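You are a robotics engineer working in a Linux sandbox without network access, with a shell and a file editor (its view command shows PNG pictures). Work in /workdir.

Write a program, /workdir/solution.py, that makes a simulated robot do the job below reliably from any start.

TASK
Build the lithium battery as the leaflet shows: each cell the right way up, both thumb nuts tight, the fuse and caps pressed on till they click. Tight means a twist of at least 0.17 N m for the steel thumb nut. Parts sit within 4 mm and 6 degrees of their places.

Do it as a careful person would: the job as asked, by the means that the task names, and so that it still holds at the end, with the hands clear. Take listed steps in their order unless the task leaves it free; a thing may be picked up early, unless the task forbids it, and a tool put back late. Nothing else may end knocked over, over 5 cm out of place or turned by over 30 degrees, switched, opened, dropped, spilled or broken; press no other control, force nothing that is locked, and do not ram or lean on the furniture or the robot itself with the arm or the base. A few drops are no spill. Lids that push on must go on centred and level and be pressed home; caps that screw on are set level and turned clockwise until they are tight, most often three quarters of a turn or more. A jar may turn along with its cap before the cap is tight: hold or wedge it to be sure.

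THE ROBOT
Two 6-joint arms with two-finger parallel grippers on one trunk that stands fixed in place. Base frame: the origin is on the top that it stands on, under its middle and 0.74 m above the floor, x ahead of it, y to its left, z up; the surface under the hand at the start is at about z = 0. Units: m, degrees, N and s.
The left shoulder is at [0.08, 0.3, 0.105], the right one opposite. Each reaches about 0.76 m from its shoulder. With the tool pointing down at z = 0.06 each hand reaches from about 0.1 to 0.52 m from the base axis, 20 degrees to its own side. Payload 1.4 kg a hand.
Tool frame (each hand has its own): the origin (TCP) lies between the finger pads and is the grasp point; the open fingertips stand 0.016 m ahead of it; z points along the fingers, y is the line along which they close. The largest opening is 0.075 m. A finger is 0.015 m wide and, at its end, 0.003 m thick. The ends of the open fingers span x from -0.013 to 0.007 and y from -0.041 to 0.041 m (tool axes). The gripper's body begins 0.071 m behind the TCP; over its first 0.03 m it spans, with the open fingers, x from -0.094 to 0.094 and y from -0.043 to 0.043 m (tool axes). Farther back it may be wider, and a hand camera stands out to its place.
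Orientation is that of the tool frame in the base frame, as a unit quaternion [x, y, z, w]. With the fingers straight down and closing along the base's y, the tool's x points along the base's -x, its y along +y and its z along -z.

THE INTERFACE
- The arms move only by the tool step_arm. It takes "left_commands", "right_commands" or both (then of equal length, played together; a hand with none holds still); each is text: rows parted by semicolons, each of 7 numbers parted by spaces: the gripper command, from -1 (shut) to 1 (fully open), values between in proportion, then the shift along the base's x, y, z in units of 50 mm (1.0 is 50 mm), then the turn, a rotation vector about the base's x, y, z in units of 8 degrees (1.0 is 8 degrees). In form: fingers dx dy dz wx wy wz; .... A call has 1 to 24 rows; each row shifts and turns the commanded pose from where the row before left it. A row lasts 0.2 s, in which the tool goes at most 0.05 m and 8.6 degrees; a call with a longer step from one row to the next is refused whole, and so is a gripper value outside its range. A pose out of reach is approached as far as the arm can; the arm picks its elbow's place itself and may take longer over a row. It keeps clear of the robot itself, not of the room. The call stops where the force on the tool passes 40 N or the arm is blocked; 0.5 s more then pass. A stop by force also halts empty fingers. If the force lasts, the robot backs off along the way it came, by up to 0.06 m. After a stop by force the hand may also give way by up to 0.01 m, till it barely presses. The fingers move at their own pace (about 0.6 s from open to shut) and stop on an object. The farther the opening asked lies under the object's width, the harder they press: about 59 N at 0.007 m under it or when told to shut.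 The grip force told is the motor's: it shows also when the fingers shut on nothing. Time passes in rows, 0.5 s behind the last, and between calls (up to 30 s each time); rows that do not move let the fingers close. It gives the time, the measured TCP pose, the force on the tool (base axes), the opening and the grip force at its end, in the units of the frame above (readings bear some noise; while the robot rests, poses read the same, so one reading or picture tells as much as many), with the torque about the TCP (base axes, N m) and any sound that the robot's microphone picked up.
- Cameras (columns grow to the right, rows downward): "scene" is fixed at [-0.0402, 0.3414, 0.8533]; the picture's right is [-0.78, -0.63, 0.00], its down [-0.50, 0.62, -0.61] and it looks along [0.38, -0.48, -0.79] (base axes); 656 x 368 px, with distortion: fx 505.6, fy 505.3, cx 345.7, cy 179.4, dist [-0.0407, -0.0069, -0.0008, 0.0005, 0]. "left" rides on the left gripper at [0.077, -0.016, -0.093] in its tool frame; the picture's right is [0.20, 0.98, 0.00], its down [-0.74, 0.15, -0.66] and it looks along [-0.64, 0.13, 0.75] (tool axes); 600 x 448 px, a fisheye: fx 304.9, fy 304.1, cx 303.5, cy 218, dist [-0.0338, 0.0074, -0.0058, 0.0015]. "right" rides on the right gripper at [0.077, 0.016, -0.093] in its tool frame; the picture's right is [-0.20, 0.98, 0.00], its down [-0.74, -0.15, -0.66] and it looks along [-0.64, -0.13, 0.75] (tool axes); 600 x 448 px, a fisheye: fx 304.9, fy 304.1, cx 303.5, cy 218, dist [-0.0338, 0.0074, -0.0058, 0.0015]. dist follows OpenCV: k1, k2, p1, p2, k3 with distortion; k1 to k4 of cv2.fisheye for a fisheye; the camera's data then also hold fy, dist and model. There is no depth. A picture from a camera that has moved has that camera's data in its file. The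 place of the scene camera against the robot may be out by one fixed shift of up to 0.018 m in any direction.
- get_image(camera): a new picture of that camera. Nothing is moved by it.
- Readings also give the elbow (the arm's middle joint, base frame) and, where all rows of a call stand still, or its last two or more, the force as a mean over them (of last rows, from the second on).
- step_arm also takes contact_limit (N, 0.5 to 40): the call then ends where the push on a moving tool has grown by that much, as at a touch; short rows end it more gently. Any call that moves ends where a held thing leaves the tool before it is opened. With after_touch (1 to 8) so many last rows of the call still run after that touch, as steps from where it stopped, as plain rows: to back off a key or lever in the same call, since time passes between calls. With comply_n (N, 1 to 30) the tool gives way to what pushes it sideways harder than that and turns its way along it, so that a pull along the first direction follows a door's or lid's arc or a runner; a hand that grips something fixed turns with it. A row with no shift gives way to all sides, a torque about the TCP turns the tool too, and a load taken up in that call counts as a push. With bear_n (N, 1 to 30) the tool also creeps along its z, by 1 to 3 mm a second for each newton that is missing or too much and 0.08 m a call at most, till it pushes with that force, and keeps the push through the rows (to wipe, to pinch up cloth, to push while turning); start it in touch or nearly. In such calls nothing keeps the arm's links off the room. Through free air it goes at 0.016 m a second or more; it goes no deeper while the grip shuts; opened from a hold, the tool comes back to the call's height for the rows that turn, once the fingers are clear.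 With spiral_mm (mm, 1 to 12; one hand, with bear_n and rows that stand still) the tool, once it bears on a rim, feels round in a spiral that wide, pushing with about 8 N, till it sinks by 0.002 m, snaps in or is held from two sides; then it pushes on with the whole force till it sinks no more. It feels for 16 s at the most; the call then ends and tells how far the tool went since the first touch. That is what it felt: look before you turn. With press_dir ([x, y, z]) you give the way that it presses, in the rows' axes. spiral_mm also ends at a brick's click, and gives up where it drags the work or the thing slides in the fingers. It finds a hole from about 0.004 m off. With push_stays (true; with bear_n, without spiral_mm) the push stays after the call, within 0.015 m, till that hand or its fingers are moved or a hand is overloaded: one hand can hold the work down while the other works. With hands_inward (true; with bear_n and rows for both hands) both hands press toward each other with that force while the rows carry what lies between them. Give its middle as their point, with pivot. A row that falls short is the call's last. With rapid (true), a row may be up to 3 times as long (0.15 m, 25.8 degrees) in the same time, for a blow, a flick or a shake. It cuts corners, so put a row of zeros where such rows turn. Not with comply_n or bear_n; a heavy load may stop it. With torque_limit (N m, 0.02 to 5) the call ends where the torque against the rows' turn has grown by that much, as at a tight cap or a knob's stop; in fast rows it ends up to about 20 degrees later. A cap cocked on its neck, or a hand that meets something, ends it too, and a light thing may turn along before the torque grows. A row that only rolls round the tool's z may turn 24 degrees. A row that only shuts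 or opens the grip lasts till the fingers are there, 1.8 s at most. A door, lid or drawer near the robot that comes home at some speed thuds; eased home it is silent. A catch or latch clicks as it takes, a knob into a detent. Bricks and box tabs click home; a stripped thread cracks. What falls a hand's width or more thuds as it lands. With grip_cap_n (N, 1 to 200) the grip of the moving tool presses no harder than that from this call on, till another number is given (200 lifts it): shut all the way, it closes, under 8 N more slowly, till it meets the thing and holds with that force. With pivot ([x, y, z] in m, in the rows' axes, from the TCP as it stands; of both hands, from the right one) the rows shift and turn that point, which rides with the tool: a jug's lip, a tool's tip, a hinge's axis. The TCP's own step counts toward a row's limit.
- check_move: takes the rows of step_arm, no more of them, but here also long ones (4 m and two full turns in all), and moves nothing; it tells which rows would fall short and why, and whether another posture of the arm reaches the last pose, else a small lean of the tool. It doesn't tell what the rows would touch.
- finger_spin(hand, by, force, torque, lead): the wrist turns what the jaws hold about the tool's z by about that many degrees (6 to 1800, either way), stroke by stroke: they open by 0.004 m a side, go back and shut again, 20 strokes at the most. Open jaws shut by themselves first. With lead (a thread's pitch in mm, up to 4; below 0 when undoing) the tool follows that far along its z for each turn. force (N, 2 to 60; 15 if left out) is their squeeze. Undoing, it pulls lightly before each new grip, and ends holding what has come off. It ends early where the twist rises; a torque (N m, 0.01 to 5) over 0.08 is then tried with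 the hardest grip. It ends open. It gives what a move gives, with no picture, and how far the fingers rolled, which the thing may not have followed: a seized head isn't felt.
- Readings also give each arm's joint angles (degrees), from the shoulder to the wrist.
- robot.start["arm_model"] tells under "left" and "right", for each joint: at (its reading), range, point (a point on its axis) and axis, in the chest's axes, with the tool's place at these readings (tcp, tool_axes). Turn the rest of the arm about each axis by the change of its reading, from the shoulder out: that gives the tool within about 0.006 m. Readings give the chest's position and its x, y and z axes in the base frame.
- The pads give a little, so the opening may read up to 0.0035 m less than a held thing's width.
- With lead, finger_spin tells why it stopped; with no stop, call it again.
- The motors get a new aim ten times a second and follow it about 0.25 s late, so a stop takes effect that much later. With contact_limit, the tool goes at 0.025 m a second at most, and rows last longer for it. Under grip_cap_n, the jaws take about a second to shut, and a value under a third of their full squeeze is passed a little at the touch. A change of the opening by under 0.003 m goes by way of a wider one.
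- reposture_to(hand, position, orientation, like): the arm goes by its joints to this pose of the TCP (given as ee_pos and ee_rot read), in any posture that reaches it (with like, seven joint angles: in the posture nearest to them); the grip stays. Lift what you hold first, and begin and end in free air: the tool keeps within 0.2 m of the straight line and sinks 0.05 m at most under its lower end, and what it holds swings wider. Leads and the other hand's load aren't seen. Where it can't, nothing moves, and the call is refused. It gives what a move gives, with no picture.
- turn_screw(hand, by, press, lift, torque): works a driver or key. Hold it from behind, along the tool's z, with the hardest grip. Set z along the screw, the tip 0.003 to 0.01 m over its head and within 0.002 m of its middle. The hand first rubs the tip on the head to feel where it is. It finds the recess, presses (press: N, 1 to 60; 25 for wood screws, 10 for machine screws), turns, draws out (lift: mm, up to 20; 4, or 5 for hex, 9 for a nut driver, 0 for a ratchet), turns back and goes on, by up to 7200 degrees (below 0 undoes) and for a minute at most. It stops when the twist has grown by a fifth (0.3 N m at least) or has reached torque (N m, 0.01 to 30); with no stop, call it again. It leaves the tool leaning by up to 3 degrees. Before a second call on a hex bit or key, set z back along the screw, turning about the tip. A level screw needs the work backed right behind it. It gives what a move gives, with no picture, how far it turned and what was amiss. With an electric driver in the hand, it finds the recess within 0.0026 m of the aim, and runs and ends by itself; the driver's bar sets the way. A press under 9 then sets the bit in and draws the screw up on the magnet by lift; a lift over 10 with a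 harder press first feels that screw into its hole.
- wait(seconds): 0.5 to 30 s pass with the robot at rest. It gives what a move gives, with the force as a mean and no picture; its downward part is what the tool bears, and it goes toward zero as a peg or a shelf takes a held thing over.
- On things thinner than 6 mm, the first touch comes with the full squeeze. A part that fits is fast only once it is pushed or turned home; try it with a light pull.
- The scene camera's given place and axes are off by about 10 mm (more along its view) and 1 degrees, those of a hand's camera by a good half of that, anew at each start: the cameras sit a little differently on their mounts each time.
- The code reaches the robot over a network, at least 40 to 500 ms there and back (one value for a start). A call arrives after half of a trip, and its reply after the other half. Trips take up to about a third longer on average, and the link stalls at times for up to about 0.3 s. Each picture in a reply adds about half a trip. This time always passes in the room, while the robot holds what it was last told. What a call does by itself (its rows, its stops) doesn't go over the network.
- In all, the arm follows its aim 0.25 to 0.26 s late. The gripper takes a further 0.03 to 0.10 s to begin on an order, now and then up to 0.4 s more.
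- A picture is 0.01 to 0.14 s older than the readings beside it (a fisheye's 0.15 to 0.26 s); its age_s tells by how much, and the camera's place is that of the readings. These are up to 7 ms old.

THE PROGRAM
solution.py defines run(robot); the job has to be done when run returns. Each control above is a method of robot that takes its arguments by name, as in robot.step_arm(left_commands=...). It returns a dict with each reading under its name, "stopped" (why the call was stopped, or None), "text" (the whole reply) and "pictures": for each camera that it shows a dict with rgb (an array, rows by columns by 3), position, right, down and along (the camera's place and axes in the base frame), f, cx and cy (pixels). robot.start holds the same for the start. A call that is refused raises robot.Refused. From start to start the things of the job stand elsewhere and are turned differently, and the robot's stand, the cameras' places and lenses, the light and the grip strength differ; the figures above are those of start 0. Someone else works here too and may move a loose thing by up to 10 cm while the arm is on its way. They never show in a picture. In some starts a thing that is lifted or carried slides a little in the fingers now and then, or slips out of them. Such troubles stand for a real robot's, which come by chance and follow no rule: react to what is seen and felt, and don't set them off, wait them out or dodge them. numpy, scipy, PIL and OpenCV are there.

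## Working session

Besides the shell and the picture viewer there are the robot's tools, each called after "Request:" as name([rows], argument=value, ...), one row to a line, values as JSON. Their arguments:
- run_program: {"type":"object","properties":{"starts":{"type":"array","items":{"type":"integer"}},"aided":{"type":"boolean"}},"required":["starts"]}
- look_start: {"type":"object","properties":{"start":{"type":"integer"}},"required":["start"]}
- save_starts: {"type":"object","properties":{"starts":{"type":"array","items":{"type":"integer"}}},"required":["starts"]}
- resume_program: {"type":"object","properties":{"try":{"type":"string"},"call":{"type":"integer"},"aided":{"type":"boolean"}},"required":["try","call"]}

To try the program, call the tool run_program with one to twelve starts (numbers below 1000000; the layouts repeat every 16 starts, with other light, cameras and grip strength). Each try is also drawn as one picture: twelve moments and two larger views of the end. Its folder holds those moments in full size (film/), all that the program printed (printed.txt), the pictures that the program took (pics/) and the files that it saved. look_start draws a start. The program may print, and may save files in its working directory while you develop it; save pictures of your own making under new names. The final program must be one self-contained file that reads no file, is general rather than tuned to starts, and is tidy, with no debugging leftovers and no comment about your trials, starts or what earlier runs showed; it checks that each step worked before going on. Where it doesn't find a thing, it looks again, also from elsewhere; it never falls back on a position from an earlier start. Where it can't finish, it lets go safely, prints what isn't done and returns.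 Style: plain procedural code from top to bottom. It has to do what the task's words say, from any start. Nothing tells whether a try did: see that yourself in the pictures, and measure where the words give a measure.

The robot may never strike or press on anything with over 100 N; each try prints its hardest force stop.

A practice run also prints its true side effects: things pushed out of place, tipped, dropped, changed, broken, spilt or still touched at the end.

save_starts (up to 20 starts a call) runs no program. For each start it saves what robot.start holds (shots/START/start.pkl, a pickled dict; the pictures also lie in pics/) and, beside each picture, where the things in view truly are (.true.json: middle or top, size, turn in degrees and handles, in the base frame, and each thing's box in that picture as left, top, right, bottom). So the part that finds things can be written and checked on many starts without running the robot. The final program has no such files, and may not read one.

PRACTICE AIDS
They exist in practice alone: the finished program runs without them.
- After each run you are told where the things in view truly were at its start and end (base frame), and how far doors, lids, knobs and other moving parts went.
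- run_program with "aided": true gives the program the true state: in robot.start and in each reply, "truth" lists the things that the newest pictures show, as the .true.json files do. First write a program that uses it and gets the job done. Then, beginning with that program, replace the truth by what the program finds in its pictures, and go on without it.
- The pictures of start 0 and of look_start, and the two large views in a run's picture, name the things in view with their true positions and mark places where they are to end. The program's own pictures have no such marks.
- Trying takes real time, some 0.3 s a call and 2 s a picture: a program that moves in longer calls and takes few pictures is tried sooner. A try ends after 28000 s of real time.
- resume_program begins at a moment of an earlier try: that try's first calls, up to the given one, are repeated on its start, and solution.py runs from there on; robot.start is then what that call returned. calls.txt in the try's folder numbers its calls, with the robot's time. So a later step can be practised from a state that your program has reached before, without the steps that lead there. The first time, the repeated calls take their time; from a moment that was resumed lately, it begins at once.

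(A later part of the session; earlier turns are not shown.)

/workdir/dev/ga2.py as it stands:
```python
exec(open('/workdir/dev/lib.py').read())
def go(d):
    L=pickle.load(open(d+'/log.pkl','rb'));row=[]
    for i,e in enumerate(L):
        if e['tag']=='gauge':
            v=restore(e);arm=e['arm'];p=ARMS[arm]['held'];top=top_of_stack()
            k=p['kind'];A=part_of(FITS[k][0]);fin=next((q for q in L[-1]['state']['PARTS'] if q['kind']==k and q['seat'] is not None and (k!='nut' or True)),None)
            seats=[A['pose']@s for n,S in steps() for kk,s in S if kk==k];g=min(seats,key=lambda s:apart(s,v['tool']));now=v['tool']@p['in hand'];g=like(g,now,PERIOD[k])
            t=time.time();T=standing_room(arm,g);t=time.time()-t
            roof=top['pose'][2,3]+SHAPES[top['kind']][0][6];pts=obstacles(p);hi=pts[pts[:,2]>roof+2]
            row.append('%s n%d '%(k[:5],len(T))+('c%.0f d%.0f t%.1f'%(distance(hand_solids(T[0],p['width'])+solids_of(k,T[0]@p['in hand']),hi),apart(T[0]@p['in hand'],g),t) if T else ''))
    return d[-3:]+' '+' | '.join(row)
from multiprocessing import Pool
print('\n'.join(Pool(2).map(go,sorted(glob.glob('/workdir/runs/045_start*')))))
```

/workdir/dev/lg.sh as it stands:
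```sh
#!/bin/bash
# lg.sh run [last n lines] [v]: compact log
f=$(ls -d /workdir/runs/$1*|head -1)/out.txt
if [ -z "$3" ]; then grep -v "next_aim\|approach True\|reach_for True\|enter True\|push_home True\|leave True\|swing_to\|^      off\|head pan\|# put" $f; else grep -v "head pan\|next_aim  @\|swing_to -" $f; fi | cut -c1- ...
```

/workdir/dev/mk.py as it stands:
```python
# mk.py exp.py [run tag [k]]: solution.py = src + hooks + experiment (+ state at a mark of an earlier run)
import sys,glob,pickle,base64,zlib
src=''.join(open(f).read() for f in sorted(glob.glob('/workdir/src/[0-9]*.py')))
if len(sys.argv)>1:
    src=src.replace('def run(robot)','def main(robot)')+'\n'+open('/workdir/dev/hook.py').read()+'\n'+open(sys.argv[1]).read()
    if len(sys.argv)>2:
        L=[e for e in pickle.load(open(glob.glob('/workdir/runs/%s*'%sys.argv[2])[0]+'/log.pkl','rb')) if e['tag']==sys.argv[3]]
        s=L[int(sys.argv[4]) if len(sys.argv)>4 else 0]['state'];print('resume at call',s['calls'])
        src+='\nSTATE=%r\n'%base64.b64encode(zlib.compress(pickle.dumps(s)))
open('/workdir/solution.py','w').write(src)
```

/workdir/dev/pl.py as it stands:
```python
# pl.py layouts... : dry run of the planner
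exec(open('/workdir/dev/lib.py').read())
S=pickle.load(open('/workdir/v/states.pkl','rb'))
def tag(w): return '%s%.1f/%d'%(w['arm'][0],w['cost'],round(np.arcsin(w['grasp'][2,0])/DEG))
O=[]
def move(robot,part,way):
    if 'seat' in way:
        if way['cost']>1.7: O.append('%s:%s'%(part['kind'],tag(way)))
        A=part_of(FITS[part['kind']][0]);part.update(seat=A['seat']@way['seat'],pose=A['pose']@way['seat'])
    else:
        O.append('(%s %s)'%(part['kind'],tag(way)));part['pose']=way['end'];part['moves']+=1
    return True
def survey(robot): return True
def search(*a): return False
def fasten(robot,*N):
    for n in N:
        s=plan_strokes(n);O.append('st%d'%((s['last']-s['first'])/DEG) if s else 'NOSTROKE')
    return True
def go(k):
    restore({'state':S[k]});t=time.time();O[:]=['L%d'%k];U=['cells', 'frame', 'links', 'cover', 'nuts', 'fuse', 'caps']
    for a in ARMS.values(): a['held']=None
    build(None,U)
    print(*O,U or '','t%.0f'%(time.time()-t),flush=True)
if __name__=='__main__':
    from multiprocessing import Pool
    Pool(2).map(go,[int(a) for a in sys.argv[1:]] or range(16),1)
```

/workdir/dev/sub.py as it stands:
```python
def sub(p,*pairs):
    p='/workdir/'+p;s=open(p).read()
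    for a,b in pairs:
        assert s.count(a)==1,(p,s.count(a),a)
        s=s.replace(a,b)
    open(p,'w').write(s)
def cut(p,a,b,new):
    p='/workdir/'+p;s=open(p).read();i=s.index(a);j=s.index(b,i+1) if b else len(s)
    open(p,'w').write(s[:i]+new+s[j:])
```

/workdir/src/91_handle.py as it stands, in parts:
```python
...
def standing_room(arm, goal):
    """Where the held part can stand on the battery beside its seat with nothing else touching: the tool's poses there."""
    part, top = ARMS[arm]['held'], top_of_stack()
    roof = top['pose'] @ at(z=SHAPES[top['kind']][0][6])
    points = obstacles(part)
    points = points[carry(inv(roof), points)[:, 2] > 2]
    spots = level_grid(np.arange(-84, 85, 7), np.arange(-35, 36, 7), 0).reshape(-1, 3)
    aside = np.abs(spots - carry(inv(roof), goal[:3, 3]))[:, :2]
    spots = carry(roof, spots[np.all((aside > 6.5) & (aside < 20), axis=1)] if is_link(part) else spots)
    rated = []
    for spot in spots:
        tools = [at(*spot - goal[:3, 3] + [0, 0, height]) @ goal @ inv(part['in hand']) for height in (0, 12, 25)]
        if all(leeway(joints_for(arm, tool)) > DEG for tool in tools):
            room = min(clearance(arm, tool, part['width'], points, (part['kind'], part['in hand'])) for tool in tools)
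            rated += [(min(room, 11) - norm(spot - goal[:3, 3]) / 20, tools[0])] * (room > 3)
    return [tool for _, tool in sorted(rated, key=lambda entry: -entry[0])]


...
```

```bash
cd /workdir; export OMP_NUM_THREADS=1; cat > /tmp/ed.py <<'E'
exec(open('/workdir/dev/sub.py').read())
sub('src/91_handle.py',("""            rated += [(min(room, 11) - norm(spot - goal[:3, 3]) / 20, tools[0])] * (room > 3)
""","""            if room > 3:
                rated.append((min(room, 11) - norm(spot - goal[:3, 3]) / 20, tools[0]))
"""))
E
python3 /tmp/ed.py; python3 dev/ga2.py
```

```text
100 wide  n16 c47 d10 t0.0
101 wide  n16 c47 d10 t0.0 | red l n12 c17 d14 t0.0 | black n10 c17 d14 t0.0 | nut n74 c17 d35 t0.6 | nut n35 c12 d31 t0.3 | fuse n93 c12 d60 t0.7 | red c n26 c10 d47 t0.8 | black n38 c13 d47 t1.0
t90 wide  n16 c47 d10 t0.0 | red l n7 c17 d14 t0.0 | black n12 c17 d14 t0.0 | nut n66 c14 d32 t0.6 | nut n53 c13 d28 t0.6 | fuse n85 c10 d45 t0.6 | red c n32 c9 d24 t0.9 | black n27 c11 d48 t0.9
t91 wide  n16 c45 d10 t0.0 | red l n12 c16 d14 t0.0 | black n11 c16 d14 t0.0 | nut n37 c12 d35 t0.3 | nut n64 c13 d28 t0.6 | fuse n75 c11 d60 t0.7 | red c n56 c12 d40 t1.0 | black n21 c11 d51 t1.0
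t92 wide  n16 c35 d10 t0.0 | red l n12 c17 d14 t0.0 | red l n12 c17 d14 t0.0 | red l n12 c17 d14 t0.0 | black n12 c17 d14 t0.0 | nut n80 c12 d27 t0.6 | nut n40 c12 d30 t0.4 | fuse n89 c11 d60 t0.7 | red c n39 c11 d48 t0.9 | red c n50 c12 d48 t0.9 | red c n61 c12 d47 t0.9 | red c n43 c11 d48 t0.9 | black n19 c12 d48 t0.8
t93 wide  n16 c47 d10 t0.0 | red l n12 c17 d14 t0.0 | black n12 c17 d14 t0.0 | nut n32 c12 d31 t0.3 | nut n33 c11 d29 t0.2
t94 wide  n16 c47 d10 t0.0 | red l n7 c17 d14 t0.0 | black n12 c17 d14 t0.0 | nut n37 c12 d28 t0.2 | nut n40 c12 d32 t0.6 | fuse n79 c9 d38 t0.6 | red c n46 c11 d49 t0.9 | black n22 c14 d49 t0.9
t95 wide  n16 c47 d10 t0.0 | red l n12 c17 d14 t0.0 | black n12 c17 d14 t0.0 | nut n38 c13 d35 t0.3 | nut n38 c13 d35 t0.3 | nut n64 c11 d29 t0.7 | fuse n92 c11 d60 t0.7 | red c n33 c11 d48 t0.9 | black n24 c10 d48 t1.0
t96 
t97 wide  n15 c47 d10 t0.0 | red l n12 c17 d14 t0.0 | black n12 c17 d14 t0.0 | nut n59 c11 d26 t0.5 | nut n69 c11 d30 t0.7 | nut n69 c11 d30 t0.7 | fuse n53 c11 d45 t0.5 | red c n19 c11 d26 t0.6 | black n18 c11 d38 t0.9
t98 wide  n16 c43 d10 t0.0 | red l n12 c17 d14 t0.0 | black n11 c17 d14 t0.0 | nut n76 c12 d31 t0.6 | nut n62 c11 d30 t0.7 | fuse n82 c11 d45 t0.6 | red c n48 c10 d41 t0.9 | black n50 c11 d40 t1.0
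t99 wide  n16 c47 d10 t0.0 | red l n12 c17 d14 t0.0 | black n12 c17 d14 t0.0 | nut n60 c12 d26 t0.6 | nut n31 c13 d28 t0.3 | fuse n92 c11 d45 t0.6 | red c n52 c11 d26 t0.9 | black n28 c11 d47 t1.0
```

```bash
cd /workdir; export OMP_NUM_THREADS=1
timeout 570 python3 dev/pl.py
```

```text
L1 (plus cell l1.2/0) st240 st142  t36
L0 (wide link r0.9/-8) (minus cell l1.2/0) (red link l1.0/-8) (black link l1.0/20) st135 st240  t61
L2 (fuse r0.8/0) (wide link r0.8/0) st232 st239  t34
L4 (minus cell l1.1/0) st240 st157  t37
L3 (plus cell l1.2/0) (frame r1.4/0) (red link l0.9/0) (cover r1.1/-16) st195 st239  t59
L5 (fuse r0.8/0) (plus cell l1.1/0) st232 st255  t34
L7 (red link l0.9/10) st240 st239  t28
L6 (minus cell l1.2/0) (frame r1.5/0) (wide link l0.9/-8) (red link l0.9/-24) st225 st232  t67
L8 (fuse r0.8/0) (red link r0.9/20) st239 st232  t33
L9 (fuse r0.8/0) st232 st232  t21
L10 (minus cell l1.1/10) (black link r0.9/10) st157 st239  t43
L11 frame:r1.8/-24 st232 st232  t38
L12 (fuse r0.8/0) frame:r1.8/-8 st240 st240  t36
L13 (minus cell l1.2/0) (cover r1.0/-16) st239 st165  t41
L15 st239 st240  t23
L14 (minus cell l1.2/0) st239 st157  t47
```

```bash
cd /workdir; rm -rf dev/src_046; cp -r src dev/src_046; python3 dev/mk.py dev/full.py; python3 -c "import ast;ast.parse(open('solution.py').read())"; wc -l solution.py; df -h /workdir | tail -1; du -sh runs
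```

```text
2329 solution.py
/dev/vda        252G   11G   71G  14% /
9.3G	runs
```

Request:
run_program(starts=[102,103,104,105,106,107,108,109,110,111,112,113])

```text
start 102: the program ran to its end; ended at 3154 s after 1291 calls; force stops 0; side effects: none; picture: runs/046_start102/film.png
truly, at the start (base frame, m): 
truly, at the end (base frame, m): black cell holder middle [0.391, -0.134, 0.057], turned -85.0 degrees; lithium cell middle [0.365, -0.083, 0.041], turned 46.0 degrees; lithium cell middle [0.374, -0.19, 0.041], turned -116.0 degrees; lithium cell middle [0.371, -0.154, 0.041], turned 66.0 degrees; lithium cell middle [0.368, -0.118, 0.041], turned 45.0 degrees; orange cell frame middle [0.391, -0.134, 0.08], turned 95.0 degrees; red terminal link middle [0.387, -0.081, 0.095], turned -85.0 degrees; black terminal link middle [0.395, -0.188, 0.095], turned -86.0 degrees; grey battery cover middle [0.392, -0.134, 0.1], turned -85.0 degrees; steel thumb nut middle [0.383, -0.049, 0.108], turned -125.0 degrees; steel thumb nut middle [0.4, -0.22, 0.108], turned -20.0 degrees; yellow block fuse middle [0.251, 0.012, 0.009], turned 153.0 degrees; red terminal cap middle [0.297, -0.165, 0.009], turned -57.0 degrees; black terminal cap middle [0.204, -0.119, 0.009], turned -59.0 degrees; blue lead middle [0.294, 0.425, 0.007]; orange lead middle [0.331, 0.404, 0.012]
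  free_hand None @1289
  free_hand None @1290
Not done: fuse, caps
# end call 1291 pic 368 t 3215 cpu 426

start 103: the program ran to its end; ended at 1882 s after 831 calls; force stops 0; side effects: none; picture: runs/046_start103/film.png
truly, at the start (base frame, m): 
truly, at the end (base frame, m): black cell holder middle [0.354, -0.239, 0.057], turned -78.0 degrees; lithium cell middle [0.336, -0.262, 0.041], turned 140.0 degrees; lithium cell middle [0.321, -0.19, 0.041], turned -51.0 degrees; lithium cell middle [0.328, -0.226, 0.041], turned -161.0 degrees; lithium cell middle [0.365, -0.182, 0.041], turned -125.0 degrees; lithium cell middle [0.343, -0.296, 0.041], turned 179.0 degrees; orange cell frame middle [0.354, -0.239, 0.08], turned -79.0 degrees; red terminal link middle [0.343, -0.186, 0.095], turned -79.0 degrees; grey battery cover middle [0.354, -0.239, 0.1], turned -79.0 degrees; steel thumb nut middle [0.371, -0.323, 0.108], turned 126.0 degrees; steel thumb nut middle [0.336, -0.155, 0.108], turned -140.0 degrees; yellow block fuse middle [0.335, -0.243, 0.113], turned -78.0 degrees; red terminal cap middle [0.331, -0.188, 0.111], turned -65.0 degrees; black terminal cap middle [0.352, -0.295, 0.11], turned -21.0 degrees; blue lead middle [0.294, 0.325, 0.007]; orange lead middle [0.331, 0.304, 0.012]
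  free_hand None @829
  free_hand None @830
The battery is built.
# end call 831 pic 246 t 2288 cpu 182

start 104: the program ran to its end; ended at 2081 s after 902 calls; force stops 0; side effects: none; picture: runs/046_start104/film.png
truly, at the start (base frame, m): 
truly, at the end (base frame, m): black cell holder middle [0.344, -0.229, 0.057], turned -94.0 degrees; lithium cell middle [0.32, -0.246, 0.041], turned 8.0 degrees; lithium cell middle [0.364, -0.249, 0.041], turned 54.0 degrees; lithium cell middle [0.318, -0.281, 0.041], turned 153.0 degrees; lithium cell middle [0.367, -0.213, 0.041], turned -80.0 degrees; lithium cell middle [0.325, -0.174, 0.041], turned -69.0 degrees; lithium cell middle [0.369, -0.178, 0.041], turned 54.0 degrees; lithium cell middle [0.323, -0.21, 0.041], turned 115.0 degrees; lithium cell middle [0.362, -0.284, 0.041], turned 15.0 degrees; orange cell frame middle [0.343, -0.23, 0.08], turned 86.0 degrees; wide copper link middle [0.344, -0.229, 0.084], turned 86.0 degrees; red terminal link middle [0.348, -0.176, 0.095], turned -95.0 degrees; black terminal link middle [0.338, -0.283, 0.095], turned -94.0 degrees; grey battery cover middle [0.344, -0.229, 0.1], turned -94.0 degrees; steel thumb nut middle [0.349, -0.144, 0.108], turned -147.0 degrees; steel thumb nut middle [0.338, -0.315, 0.108], turned 153.0 degrees
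  free_hand None @899
  free_hand None @900
The battery is built.
# end call 902 pic 285 t 2584 cpu 235

start 105: the program ran to its end; ended at 2270 s after 1017 calls; force stops 0; side effects: none; picture: runs/046_start105/film.png
truly, at the start (base frame, m): 
truly, at the end (base frame, m): black cell holder middle [0.362, -0.334, 0.057], turned -96.0 degrees; lithium cell middle [0.338, -0.349, 0.041], turned -6.0 degrees; lithium cell middle [0.345, -0.278, 0.041], turned 150.0 degrees; lithium cell middle [0.335, -0.385, 0.041], turned -141.0 degrees; lithium cell middle [0.378, -0.389, 0.041], turned 92.0 degrees; lithium cell middle [0.389, -0.283, 0.041], turned 7.0 degrees; lithium cell middle [0.382, -0.354, 0.041], turned -132.0 degrees; lithium cell middle [0.341, -0.314, 0.041], turned 120.0 degrees; lithium cell middle [0.385, -0.318, 0.041], turned 16.0 degrees; orange cell frame middle [0.361, -0.335, 0.08], turned -96.0 degrees; wide copper link middle [0.361, -0.335, 0.084], turned 84.0 degrees; red terminal link middle [0.366, -0.282, 0.095], turned -96.0 degrees; black terminal link middle [0.356, -0.388, 0.095], turned -95.0 degrees; grey battery cover middle [0.362, -0.334, 0.1], turned -96.0 degrees; steel thumb nut middle [0.37, -0.248, 0.108], turned 121.0 degrees; steel thumb nut middle [0.354, -0.42, 0.108], turned -153.0 degrees
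  free_hand None @1015
  free_hand None @1016
The battery is built.
# end call 1017 pic 346 t 3061 cpu 435

start 106: the program ran to its end; ended at 2070 s after 861 calls; force stops 0; side effects: none; picture: runs/046_start106/film.png
truly, at the start (base frame, m): black cell holder middle [0.354, -0.122, 0.057], turned -92.0 degrees; lithium cell middle [0.26, 0.051, 0.035], turned -43.0 degrees; lithium cell middle [0.348, 0.14, 0.035], turned -102.0 degrees; lithium cell middle [0.19, -0.008, 0.035], turned -76.0 degrees; lithium cell middle [0.485, 0.078, 0.035], turned -117.0 degrees; lithium cell middle [0.475, 0.172, 0.035], turned -122.0 degrees; lithium cell middle [0.404, 0.054, 0.035], turned -97.0 degrees; lithium cell middle [0.166, 0.064, 0.035], turned -84.0 degrees; lithium cell middle [0.328, 0.049, 0.035], turned -66.0 degrees; orange cell frame middle [0.226, -0.375, 0.005], turned 7.0 degrees; wide copper link middle [0.465, -0.074, 0.009], turned -1.0 degrees; red terminal link middle [0.396, 0.134, 0.019], turned 1.0 degrees; black terminal link middle [0.454, -0.216, 0.019], turned -86.0 degrees; grey battery cover middle [0.422, -0.371, 0.016], turned -93.0 degrees; steel thumb nut middle [0.186, -0.068, 0.009], turned -71.0 degrees; steel thumb nut middle [0.256, -0.047, 0.009], turned 10.0 degrees
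truly, at the end (base frame, m): black cell holder middle [0.354, -0.123, 0.057], turned -92.0 degrees; lithium cell middle [0.331, -0.14, 0.041], turned 137.0 degrees; lithium cell middle [0.374, -0.177, 0.041], turned 13.0 degrees; lithium cell middle [0.33, -0.175, 0.041], turned -89.0 degrees; lithium cell middle [0.334, -0.068, 0.041], turned 21.0 degrees; lithium cell middle [0.333, -0.103, 0.041], turned -175.0 degrees; orange cell frame middle [0.353, -0.122, 0.08], turned 88.0 degrees; wide copper link middle [0.352, -0.122, 0.084], turned -92.0 degrees; red terminal link middle [0.355, -0.067, 0.095], turned -92.0 degrees; black terminal link middle [0.351, -0.177, 0.095], turned -92.0 degrees; grey battery cover middle [0.355, -0.123, 0.1], turned -92.0 degrees; steel thumb nut middle [0.351, -0.209, 0.108], turned -118.0 degrees; steel thumb nut middle [0.357, -0.037, 0.108], turned 65.0 degrees; yellow block fuse middle [0.335, -0.123, 0.113], turned -92.0 degrees; red terminal cap middle [0.343, -0.067, 0.11], turned 108.0 degrees; black terminal cap middle [0.339, -0.177, 0.111], turned 2.0 degrees
  free_hand None @858
  free_hand None @859
The battery is built.
# end call 861 pic 265 t 2498 cpu 199

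start 107: the program ran to its end; ended at 2057 s after 841 calls; force stops 0; side effects: none; picture: runs/046_start107/film.png
truly, at the start (base frame, m): black cell holder middle [0.361, -0.229, 0.057], turned -82.0 degrees; lithium cell middle [0.261, -0.049, 0.035], turned -71.0 degrees; lithium cell middle [0.343, 0.014, 0.035], turned -79.0 degrees; lithium cell middle [0.217, 0.018, 0.035], turned -60.0 degrees; lithium cell middle [0.495, 0.032, 0.035], turned -102.0 degrees; lithium cell middle [0.406, 0.078, 0.035], turned -160.0 degrees; lithium cell middle [0.404, -0.005, 0.035], turned -103.0 degrees; lithium cell middle [0.237, 0.096, 0.035], turned -115.0 degrees; lithium cell middle [0.376, -0.062, 0.035], turned -74.0 degrees; orange cell frame middle [0.209, -0.473, 0.005], turned -133.0 degrees; wide copper link middle [0.481, -0.177, 0.009], turned -83.0 degrees; red terminal link middle [0.494, -0.05, 0.019], turned 127.0 degrees; black terminal link middle [0.489, -0.312, 0.019], turned -80.0 degrees; grey battery cover middle [0.446, -0.465, 0.016], turned -98.0 degrees; steel thumb nut middle [0.192, -0.122, 0.009], turned -111.0 degrees; steel thumb nut middle [0.262, -0.103, 0.009], turned -86.0 degrees
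truly, at the end (base frame, m): black cell holder middle [0.36, -0.23, 0.057], turned -83.0 degrees; lithium cell middle [0.341, -0.251, 0.041], turned 103.0 degrees; lithium cell middle [0.384, -0.245, 0.041], turned -134.0 degrees; lithium cell middle [0.389, -0.28, 0.041], turned -101.0 degrees; lithium cell middle [0.346, -0.287, 0.041], turned -168.0 degrees; lithium cell middle [0.331, -0.18, 0.041], turned -166.0 degrees; lithium cell middle [0.375, -0.174, 0.041], turned 25.0 degrees; lithium cell middle [0.336, -0.216, 0.041], turned 105.0 degrees; lithium cell middle [0.38, -0.21, 0.041], turned -65.0 degrees; orange cell frame middle [0.36, -0.231, 0.08], turned -83.0 degrees; red terminal link middle [0.354, -0.178, 0.095], turned -83.0 degrees; black terminal link middle [0.367, -0.285, 0.095], turned -83.0 degrees; grey battery cover middle [0.361, -0.231, 0.1], turned -83.0 degrees; steel thumb nut middle [0.371, -0.315, 0.108], turned 156.0 degrees; steel thumb nut middle [0.349, -0.145, 0.108], turned 128.0 degrees; yellow block fuse middle [0.341, -0.233, 0.113], turned -83.0 degrees
  free_hand None @838
  free_hand None @839
The battery is built.
# end call 841 pic 251 t 2321 cpu 182

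start 108: the program ran to its end; ended at 2054 s after 870 calls; force stops 0; side effects: none; picture: runs/046_start108/film.png
truly, at the start (base frame, m): 
truly, at the end (base frame, m): black cell holder middle [0.377, -0.227, 0.057], turned -93.0 degrees; lithium cell middle [0.353, -0.244, 0.041], turned -114.0 degrees; lithium cell middle [0.358, -0.172, 0.041], turned 99.0 degrees; lithium cell middle [0.351, -0.28, 0.041], turned 26.0 degrees; lithium cell middle [0.4, -0.211, 0.041], turned -39.0 degrees; lithium cell middle [0.398, -0.246, 0.041], turned -157.0 degrees; lithium cell middle [0.402, -0.174, 0.041], turned -88.0 degrees; lithium cell middle [0.355, -0.208, 0.041], turned -24.0 degrees; lithium cell middle [0.396, -0.282, 0.041], turned -7.0 degrees; orange cell frame middle [0.376, -0.228, 0.08], turned 86.0 degrees; wide copper link middle [0.375, -0.229, 0.084], turned 86.0 degrees; red terminal link middle [0.38, -0.174, 0.095], turned -95.0 degrees; black terminal link middle [0.374, -0.281, 0.095], turned -94.0 degrees; grey battery cover middle [0.377, -0.226, 0.1], turned -94.0 degrees; steel thumb nut middle [0.381, -0.141, 0.108], turned 130.0 degrees; steel thumb nut middle [0.372, -0.313, 0.108], turned -98.0 degrees
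  free_hand None @868
  free_hand None @869
The battery is built.
# end call 870 pic 270 t 2419 cpu 178

start 109: the program ran to its end; ended at 2764 s after 1396 calls; force stops 1, the hardest at 41 N; side effects: none; picture: runs/046_start109/film.png
truly, at the start (base frame, m): 
truly, at the end (base frame, m): black cell holder middle [0.352, -0.116, 0.057], turned -92.0 degrees; lithium cell middle [0.331, -0.06, 0.041], turned 144.0 degrees; lithium cell middle [0.331, -0.097, 0.041], turned 119.0 degrees; lithium cell middle [0.33, -0.133, 0.041], turned -100.0 degrees; lithium cell middle [0.329, -0.169, 0.041], turned 38.0 degrees; orange cell frame middle [0.352, -0.115, 0.08], turned -92.0 degrees; red terminal link middle [0.354, -0.06, 0.095], turned -92.0 degrees; black terminal link middle [0.351, -0.17, 0.095], turned -92.0 degrees; grey battery cover middle [0.353, -0.116, 0.1], turned -92.0 degrees; steel thumb nut middle [0.35, -0.202, 0.108], turned 53.0 degrees; steel thumb nut middle [0.354, -0.03, 0.108], turned -124.0 degrees; yellow block fuse middle [0.333, -0.115, 0.113], turned -92.0 degrees; red terminal cap middle [0.342, -0.06, 0.111], turned 70.0 degrees; black terminal cap middle [0.339, -0.169, 0.111], turned 4.0 degrees; black lead middle [0.403, 0.403, 0.011]
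  free_hand None @1393
  free_hand None @1394
The battery is built.
# end call 1396 pic 499 t 4149 cpu 280

start 110: the program ran to its end; ended at 2170 s after 869 calls; force stops 0; side effects: none; picture: runs/046_start110/film.png
truly, at the start (base frame, m): 
truly, at the end (base frame, m): black cell holder middle [0.356, -0.121, 0.057], turned -81.0 degrees; lithium cell middle [0.326, -0.071, 0.041], turned -94.0 degrees; lithium cell middle [0.385, -0.171, 0.041], turned 40.0 degrees; lithium cell middle [0.342, -0.179, 0.041], turned 159.0 degrees; lithium cell middle [0.337, -0.142, 0.041], turned 36.0 degrees; lithium cell middle [0.331, -0.106, 0.041], turned -83.0 degrees; orange cell frame middle [0.355, -0.121, 0.08], turned 98.0 degrees; wide copper link middle [0.356, -0.12, 0.085], turned -81.0 degrees; red terminal link middle [0.347, -0.068, 0.095], turned -83.0 degrees; black terminal link middle [0.363, -0.175, 0.095], turned -81.0 degrees; grey battery cover middle [0.356, -0.122, 0.1], turned -82.0 degrees; steel thumb nut middle [0.343, -0.036, 0.108], turned -166.0 degrees; steel thumb nut middle [0.369, -0.206, 0.108], turned -69.0 degrees; yellow block fuse middle [0.337, -0.125, 0.113], turned -82.0 degrees; red terminal cap middle [0.335, -0.069, 0.111], turned 52.0 degrees; black terminal cap middle [0.351, -0.177, 0.111], turned 83.0 degrees
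  free_hand None @867
  free_hand None @868
The battery is built.
# end call 869 pic 278 t 2628 cpu 217

start 111: the program ran to its end; ended at 2323 s after 932 calls; force stops 0; side effects: none; picture: runs/046_start111/film.png
truly, at the start (base frame, m): 
truly, at the end (base frame, m): black cell holder middle [0.364, -0.345, 0.057], turned -90.0 degrees; lithium cell middle [0.342, -0.292, 0.041], turned 18.0 degrees; lithium cell middle [0.341, -0.363, 0.041], turned -117.0 degrees; lithium cell middle [0.341, -0.328, 0.041], turned -172.0 degrees; lithium cell middle [0.385, -0.399, 0.041], turned -9.0 degrees; lithium cell middle [0.385, -0.363, 0.041], turned -37.0 degrees; lithium cell middle [0.385, -0.292, 0.041], turned 41.0 degrees; lithium cell middle [0.386, -0.327, 0.041], turned -139.0 degrees; lithium cell middle [0.341, -0.399, 0.041], turned -97.0 degrees; orange cell frame middle [0.363, -0.344, 0.08], turned -91.0 degrees; wide copper link middle [0.362, -0.344, 0.084], turned -91.0 degrees; red terminal link middle [0.363, -0.291, 0.095], turned -91.0 degrees; black terminal link middle [0.363, -0.398, 0.095], turned -90.0 degrees; grey battery cover middle [0.364, -0.344, 0.1], turned -91.0 degrees; steel thumb nut middle [0.364, -0.259, 0.108], turned -171.0 degrees; steel thumb nut middle [0.363, -0.431, 0.108], turned -135.0 degrees
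  TEXT@931 head pan, tilt: [-37.5, 58.9]
  TEXT@932 head pan, tilt: [-37.5, 58.9]
The battery is built.
# end call 932 pic 287 t 2694 cpu 195

start 112: the program ran to its end; ended at 1930 s after 854 calls; force stops 0; side effects: none; picture: runs/046_start112/film.png
truly, at the start (base frame, m): 
truly, at the end (base frame, m): black cell holder middle [0.358, -0.092, 0.057], turned -90.0 degrees; lithium cell middle [0.335, -0.11, 0.041], turned -91.0 degrees; lithium cell middle [0.335, -0.038, 0.041], turned 20.0 degrees; lithium cell middle [0.335, -0.074, 0.041], turned -122.0 degrees; lithium cell middle [0.335, -0.146, 0.041], turned -42.0 degrees; orange cell frame middle [0.357, -0.092, 0.08], turned -90.0 degrees; red terminal link middle [0.358, -0.038, 0.095], turned -91.0 degrees; black terminal link middle [0.358, -0.147, 0.095], turned -90.0 degrees; grey battery cover middle [0.358, -0.092, 0.1], turned -90.0 degrees; steel thumb nut middle [0.357, -0.006, 0.108], turned -141.0 degrees; steel thumb nut middle [0.358, -0.178, 0.108], turned 0.0 degrees; yellow block fuse middle [0.338, -0.092, 0.113], turned -90.0 degrees; red terminal cap middle [0.346, -0.037, 0.111], turned 103.0 degrees; black terminal cap middle [0.346, -0.147, 0.111], turned 139.0 degrees; battery leaflet middle [0.635, -0.15, 0.133], turned -92.0 degrees
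  free_hand None @851
  free_hand None @852
The battery is built.
# end call 854 pic 258 t 2462 cpu 236

start 113: the program ran to its end; ended at 1777 s after 827 calls; force stops 0; side effects: none; picture: runs/046_start113/film.png
truly, at the start (base frame, m): 
truly, at the end (base frame, m): black cell holder middle [0.414, -0.251, 0.057], turned -26.0 degrees; lithium cell middle [0.375, -0.207, 0.041], turned 120.0 degrees; lithium cell middle [0.439, -0.238, 0.041], turned 104.0 degrees; lithium cell middle [0.406, -0.223, 0.041], turned 10.0 degrees; lithium cell middle [0.355, -0.247, 0.041], turned -149.0 degrees; lithium cell middle [0.421, -0.278, 0.041], turned -153.0 degrees; lithium cell middle [0.388, -0.263, 0.041], turned 113.0 degrees; lithium cell middle [0.472, -0.253, 0.041], turned 80.0 degrees; orange cell frame middle [0.413, -0.251, 0.08], turned -26.0 degrees; black terminal link middle [0.461, -0.274, 0.095], turned -26.0 degrees; grey battery cover middle [0.413, -0.25, 0.1], turned -26.0 degrees; steel thumb nut middle [0.491, -0.288, 0.108], turned 51.0 degrees; steel thumb nut middle [0.336, -0.213, 0.108], turned 139.0 degrees; yellow block fuse middle [0.405, -0.268, 0.113], turned -26.0 degrees; red terminal cap middle [0.359, -0.238, 0.111], turned 100.0 degrees; black terminal cap middle [0.456, -0.284, 0.11], turned -166.0 degrees
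  free_hand None @824
  free_hand None @825
The battery is built.
# end call 827 pic 249 t 2233 cpu 203
```

```bash
cd /workdir; for s in 102 109; do echo == $s; W=130 dev/lg.sh 046_start$s | grep -v "height_over\|gauge True" | cut -c1-120 | paste -sd' ' | sed 's/  */ /g; s/pic [0-9]* t [0-9]* cpu [0-9]*//g; s/\[[-0-9. ]*\]//g; s/# begin/\n#/g' ; done
```

```text
== 102
 survey True [('holder', 380, -151), ('frame', 224, -369), ('cover', 407, -389), ('plus cell', 500, -78), ('minus cell' 
# plus cell call 52  pick True plus cell right c0.99 tilt10 w31.2  @69 
# minus cell call 88  pick True minus cell right c1.10 tilt-0 w30.8  @100 approach False @102 
# plus cell call 122  pick True plus cell right c1.17 tilt10 w31.1  @132 SLID  z13 @143 
# minus cell call 149  pick True minus cell right c1.11 tilt-0 w30.9  @164 
# plus cell call 185  pick True plus cell left c1.12 tilt10 w30.8  @199 
# minus cell call 222  pick True minus cell right c1.35 tilt-0 w31.1  @239 
# plus cell call 259  pick True plus cell right c1.08 tilt-0 w30.8  @271 
# minus cell call 287  pick True minus cell left c1.14 tilt-0 w31.0  @300 STOP@301 stopped in row 24 (left hand): the held thing left the tool; the commanded pose is now the measured one TEXT@301 heard: thud set_down False @301 forget minus cell(429,113 lean10) free_hand @301 free_hand None @302 adopt minus cell(232,-40 lean89) @304 adopt minus cell(229,-40 lean89) @307 search True @307 plan_rescue minus cell(229,-40 lean89) right c2.20 lean0 @307 pick True minus cell right c2.20 tilt65 w30.7  @321 set_down False @324 forget minus cell(300,180 lean0) set_down @334 set_down True @334 free_hand None @335 adopt minus cell(297,184 lean0) @337 adopt minus cell(294,180 lean0) @340 search True @340 pick True minus cell left c1.17 tilt-8 w31.1  @350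 set_down True @359 pick True minus cell right c1.17 tilt-0 w30.8  @372 SLID  z34 @377 pick True fuse right c1.26 tilt-24 w21.1  @400 TEXT@401 heard: thud STOP@402 stopped in row 3 (right hand): the held thing left the tool; the commanded pose is now the measured one set_down False @402 forget fuse(302,-135 lean0) free_hand @402 free_hand None @403 adopt fuse(156,-79 lean90) @405 adopt fuse(154,-79 lean90) @407 search True @407 
# frame call 407  plan_rescue fuse(154,-79 lean90) right c1.28 lean10 @407 pick True fuse right c1.28 tilt55 w16.1  @419 TEXT@424 the right forearm leant on something, up to 11 N STOP@426 stopped in row 2 (right hand): the arm was blocked; the commanded pose is now the measured one TEXT@426 the right forearm leant on something, up to 14 N forget fuse(182,-1 lean10) set_down @430 set_down True @430 free_hand None @431 adopt fuse(187,5 lean0) @433 adopt fuse(184,5 lean0) @437 search True @437 pick True frame right c1.50 tilt-0 w15.2  @451 
# wide link call 468  pick True wide link left c0.86 tilt-16 w15.3  @480 set_down True @490 pick True wide link right c0.84 tilt-0 w15.7  @501 SLID  z84 @507 
# red link call 533  pick True red link left c0.92 tilt10 w12.7  @547 set_down True @557 pick True red link right c0.92 tilt-8 w12.5  @572 
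# black link call 593  pick True black link right c1.15 tilt-8 w12.9  @603 SLID  z84 @609 
# cover call 629  pick True cover right c1.12 tilt-0 w12.5  @642 glance True @648 
# nut call 660  pick True nut right c0.91 tilt-8 w22.8  @672 
# nut call 697  pick True nut right c0.86 tilt-0 w22.3  @710 # fasten call 732  run_nut False right 4.2 range 232 @775 STOP@851 stopped in row 18 (right hand): the held thing left the tool; the commanded pose is now the measured one run_nut True right 9.0 range 225 @851 run_nut False right -0.6 range 225 @856 STOP@886 stopped in row 5 (right hand): the held thing left the tool; the commanded pose is now the measured one run_nut True right 5.0 range 232 @886 tighten True @898 tighten True @909 
# fuse call 912  pick True fuse right c0.96 tilt-0 w16.5  @924 STOP@925 stopped in row 20 (right hand): the held thing left the tool; the commanded pose is now the measured one TEXT@925 heard: thud approach False @925 forget fuse(187,2 lean2) free_hand @925 free_hand None @926 adopt fuse(208,113 lean90) @928 adopt fuse(204,113 lean90) @931 search True @931 plan_rescue fuse(204,113 lean90) left c1.59 lean0 @931 pick True fuse left c1.59 tilt-50 w16.0  @941 forget fuse(240,0 lean0) set_down @951 set_down True @951 free_hand None @952 adopt fuse(241,0 lean179) @955 adopt fuse(238,-0 lean179) @957 search True @957 plan_rescue fuse(238,-0 lean179) left c1.04 lean109 @957 pick True fuse left c1.04 tilt35 w21.2  @973 forget fuse(252,7 lean109) set_down @983 set_down True @983 free_hand None @984 adopt fuse(232,-9 lean89) @986 adopt fuse(232,-8 lean90) @989 search True @989 plan_rescue fuse(232,-8 lean90) left c1.61 lean0 @989 pick True fuse left c1.61 tilt45 w21.0  @1001 SLID  z42 @1005 forget fuse(240,0 lean0) set_down @1012 set_down True @1012 free_hand None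 @1013 adopt fuse(241,-2 lean179) @1015 adopt fuse(242,-2 lean179) @1018 search True @1018 plan_rescue fuse(242,-2 lean179) left c1.22 lean99 @1018 forget fuse(237,-1 lean179) reach_for @1023 reach_for False @1023 pick False fuse left c1.22 tilt-35 w34.9 @1023 free_hand None @1024 adopt fuse(241,-2 lean179) @1026 adopt fuse(241,-2 lean179) @1029 search True @1029 plan_rescue fuse(241,-2 lean179) left c1.19 lean99 @1029 pick True fuse left c1.19 tilt-35 w21.2  @1040 SLID  z49 @1043 forget fuse(226,0 lean99) set_down @1050 set_down True @1050 free_hand None @1051 adopt fuse(232,0 lean90) @1053 adopt fuse(231,0 lean90) @1056 search True @1056 plan_rescue fuse(231,0 lean90) left c1.04 lean90 @1056 pick True fuse left c1.04 tilt75 w21.1  @1069 forget fuse(247,12 lean90) set_down @1080 set_down True @1080 free_hand None @1081 adopt fuse(235,-11 lean89) @1083 adopt fuse(233,-10 lean90) @1085 search True @1085 plan_rescue fuse(233,-10 lean90) left c1.50 lean0 @1085 forget fuse(240,1 lean90) pick @1096 pick False fuse left c1.50 tilt45 w35.2 @1096 free_hand None @1097 adopt fuse(241,2 lean179) @1100 adopt fuse(233,-10 lean90) @1102 search True @1102 plan_rescue fuse(233,-10 lean90) left c1.49 lean0 @1102 forget fuse(241,1 lean90) pick @1113 pick False fuse left c1.49 tilt45 w35.0 @1113 free_hand None @1114 adopt fuse(240,1 lean179) @1117 adopt fuse(233,-10 lean90) @1119 search True @1119 plan_rescue fuse(233,-10 lean90) left c2.21 lean0 @1119 forget fuse(240,1 lean90) pick @1135 pick False fuse left c2.21 tilt45 w35.0 @1135 free_hand None @1136 adopt fuse(241,2 lean179) @1139 adopt fuse(232,-10 lean90) @1141 search True @1141 plan_rescue fuse(232,-10 lean90) left c2.20 lean0 @1141 pick True fuse left c2.20 tilt45 w20.8  @1152 forget fuse(240,0 lean0) set_down @1162 set_down True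 @1162 free_hand None @1163 adopt fuse(243,-1 lean179) @1165 adopt fuse(243,-1 lean180) @1168 search True @1168 plan_rescue fuse(243,-1 lean180) left c1.18 lean100 @1168 forget fuse(239,-1 lean180) reach_for @1173 reach_for False @1173 pick False fuse left c1.18 tilt-35 w34.8 @1173 free_hand None @1174 adopt fuse(243,-1 lean179) @1176 adopt fuse(243,-1 lean179) @1179 search True @1179 plan_rescue fuse(243,-1 lean179) left c1.71 lean99 @1179 reach_for False @1193 pick False fuse left c1.71 tilt-40 w34.8 @1193 free_hand None @1194 search True @1197 plan_rescue fuse(243,-0 lean179) left c1.72 lean99 @1197 pick True fuse left c1.72 tilt-40 w21.1  @1213 forget fuse(226,0 lean99) set_down @1223 set_down True @1223 free_hand None @1224 adopt fuse(224,0 lean90) @1226 adopt fuse(222,0 lean90) @1228 search True @1228 plan_rescue fuse(222,0 lean90) left c1.07 lean90 @1228 pick True fuse left c1.07 tilt90 w21.2  @1240 forget fuse(247,-12 lean90) set_down @1250 set_down True @1250 free_hand None @1251 adopt fuse(234,12 lean89) @1253 adopt fuse(233,12 lean90) @1256 search True @1256 plan_rescue fuse(233,12 lean90) right c1.05 lean90 @1256 pick True fuse right c1.05 tilt80 w21.1  @1272 forget fuse(247,12 lean90) set_down @1281 set_down True @1281 free_hand None @1282 adopt fuse(240,-11 lean89) @1284 adopt fuse(235,-12 lean90) @1288 search True @1288 A fuse could not be put in. free_hand None @1289 free_hand None @1290 Not done: fuse, caps # end call 1291 
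== 109
 survey True [('holder', 350, -104), ('frame', 320, -331), ('cover', 515, -391), ('minus cell', 437, 166), ('plus cell' 
# plus cell call 29  pick True plus cell left c1.01 tilt-16 w31.0  @40 
# minus cell call 55  pick True minus cell left c1.39 tilt-24 w30.9  @66 
# plus cell call 85  pick True plus cell left c0.86 tilt-0 w30.9  @96 
# plus cell call 117  pick True plus cell right c1.07 tilt-0 w31.1  @133 push_home False @156 push_home False @180 push_home False @204 
# minus cell call 232  pick True minus cell right c1.07 tilt-0 w30.5  @242 
# minus cell call 258  pick True minus cell left c1.52 tilt-16 w31.0  @269 
# plus cell call 289  pick True plus cell left c1.47 tilt-24 w31.0  @300 
# minus cell call 317  pick True minus cell right c1.45 tilt10 w31.2  @334 approach False @336 
# frame call 356  pick True frame right c2.06 tilt-24 w11.3  @366 
# wide link call 387  pick True wide link right c0.94 tilt-8 w15.0  @398 
# red link call 423  pick True red link right c1.03 tilt-8 w12.6  @434 
# black link call 454  pick True black link right c0.88 tilt-8 w12.8  @465 
# cover call 490  pick True cover right c1.12 tilt-8 w51.2  @501 set_down True @513 pick True cover right c1.13 tilt-16 w12.5  @525 glance True @532 
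# nut call 544  pick True nut left c1.08 tilt20 w22.4  @556 
# nut call 575  pick True nut right c0.87 tilt-8 w22.0  @587 # fasten call 608  run_nut False right 4.2 range 240 @651 run_nut True right 9.0 range 158 @717 run_nut False right -0.6 range 158 @725 STOP@753 stopped in row 22 (right hand): the held thing left the tool; the commanded pose is now the measured one run_nut True right 5.0 range 240 @753 tighten True @760 tighten True @785 
# fuse call 788  pick True fuse right c1.57 tilt-24 w21.0  @804 enter False @879 enter False @957 enter False @1035 enter False @1109 set_down True @1122 free_hand None @1123 search True @1125 reach_for False @1137 pick False fuse right c1.30 tilt-24 w34.5 @1137 free_hand None @1138 search True @1140 STOP@1152 stopped in row 3 (right hand): the force on the tool passed its limit at 41 N (the readings are from after t reach_for False @1152 pick False fuse right c1.51 tilt-16 w33.5 @1152 free_hand None @1153 search True @1155 reach_for False @1167 pick False fuse right c1.39 tilt-16 w33.8 @1167 free_hand None @1168 search True @1170 pick True fuse right c1.65 tilt-32 w21.1  @1181 enter False @1256 TEXT@1283 heard: snap 
# red cap call 1289  pick True red cap right c1.02 tilt10 w19.6  @1300 TEXT@1321 heard: snap 
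# black cap call 1326  reach_for False @1330 pick False black cap right c1.66 tilt20 w33.5 @1330 free_hand None @1330 search True @1332 pick True black cap right c1.66 tilt28 w19.4  @1343 set_down True @1353 pick True black cap right c1.68 tilt10 w19.5  @1367 TEXT@1387 heard: snap free_hand None @1393 free_hand None @1394 The battery is built. # end call 1396 
```

```bash
cd /workdir; export OMP_NUM_THREADS=1; cat dev/multi.py; CROP=200,440,150,390 R=046 python3 dev/multi.py 6 0.5 102:931,937,941,957,973,989,997,1001,1018,1056,1085,1093,1102,1141,1168,1228,1256,1288
```

```text
# multi.py cols scale run:calls ... : like vw.py for several runs, by call number
import sys,subprocess,cv2,numpy as np,pickle,glob,os
exec(open('/workdir/dev/lib.py').read())
ims=[];lab=[]
for a in sys.argv[3:]:
  run,cs=a.split(':');L=load(run if '_' in run else os.environ['R']+'_start'+run);I=[i for i,e in enumerate(L) if 'pic' in e]
  for c in cs.split(','):
    k=min(range(len(I)),key=lambda k:abs(L[I[k]]['state']['calls']-int(c)))
    e=L[I[k]];v=restore(e);ns=L[min(I[k]+1,len(L)-1)]['state'];nx=ns['PARTS']
    if len(nx)==len(PARTS): 
        for p,q in zip(PARTS,nx):
            if p is not ARMS[e['arm']]['held']: p['pose']=q['pose'] if apart(p['pose'],q['pose'])<15 else p['pose']
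            elif 'in hand' in q: p['pose']=v['tool']@q['in hand']
    s=3;im=cv2.resize(rgb(v),None,fx=s,fy=s,interpolation=cv2.INTER_CUBIC)
    if not os.environ.get('RAW'):
      for p in PARTS:
        if apart(p['pose'],v['tool'])<150 and (p['seat'] is None or 'cell' not in p['kind'] or part_of('frame')['seat'] is None):
            E=visible_edges(v,p['kind'],p['pose'],solids_but(p))
            for u in (project(v,carry(p['pose'],E[:,:3]))+0.5)*s-0.5: cv2.circle(im,tuple((u*16).round().astype(int)),20,(0,255,0) if p is not ARMS[e['arm']]['held'] else (255,0,255),-1,cv2.LINE_AA,4)
    x0,x1,y0,y1=eval(os.environ.get('CROP','130,470,20,330'))
    ims.append(im[y0*s:y1*s,x0*s:x1*s][::-1,::-1]);lab.append('%s %s c%d'%(run[-3:],e['tag'],e['state']['calls']))
sheet(ims,int(sys.argv[1]),'/workdir/v/a.png',float(sys.argv[2]),lab)
```

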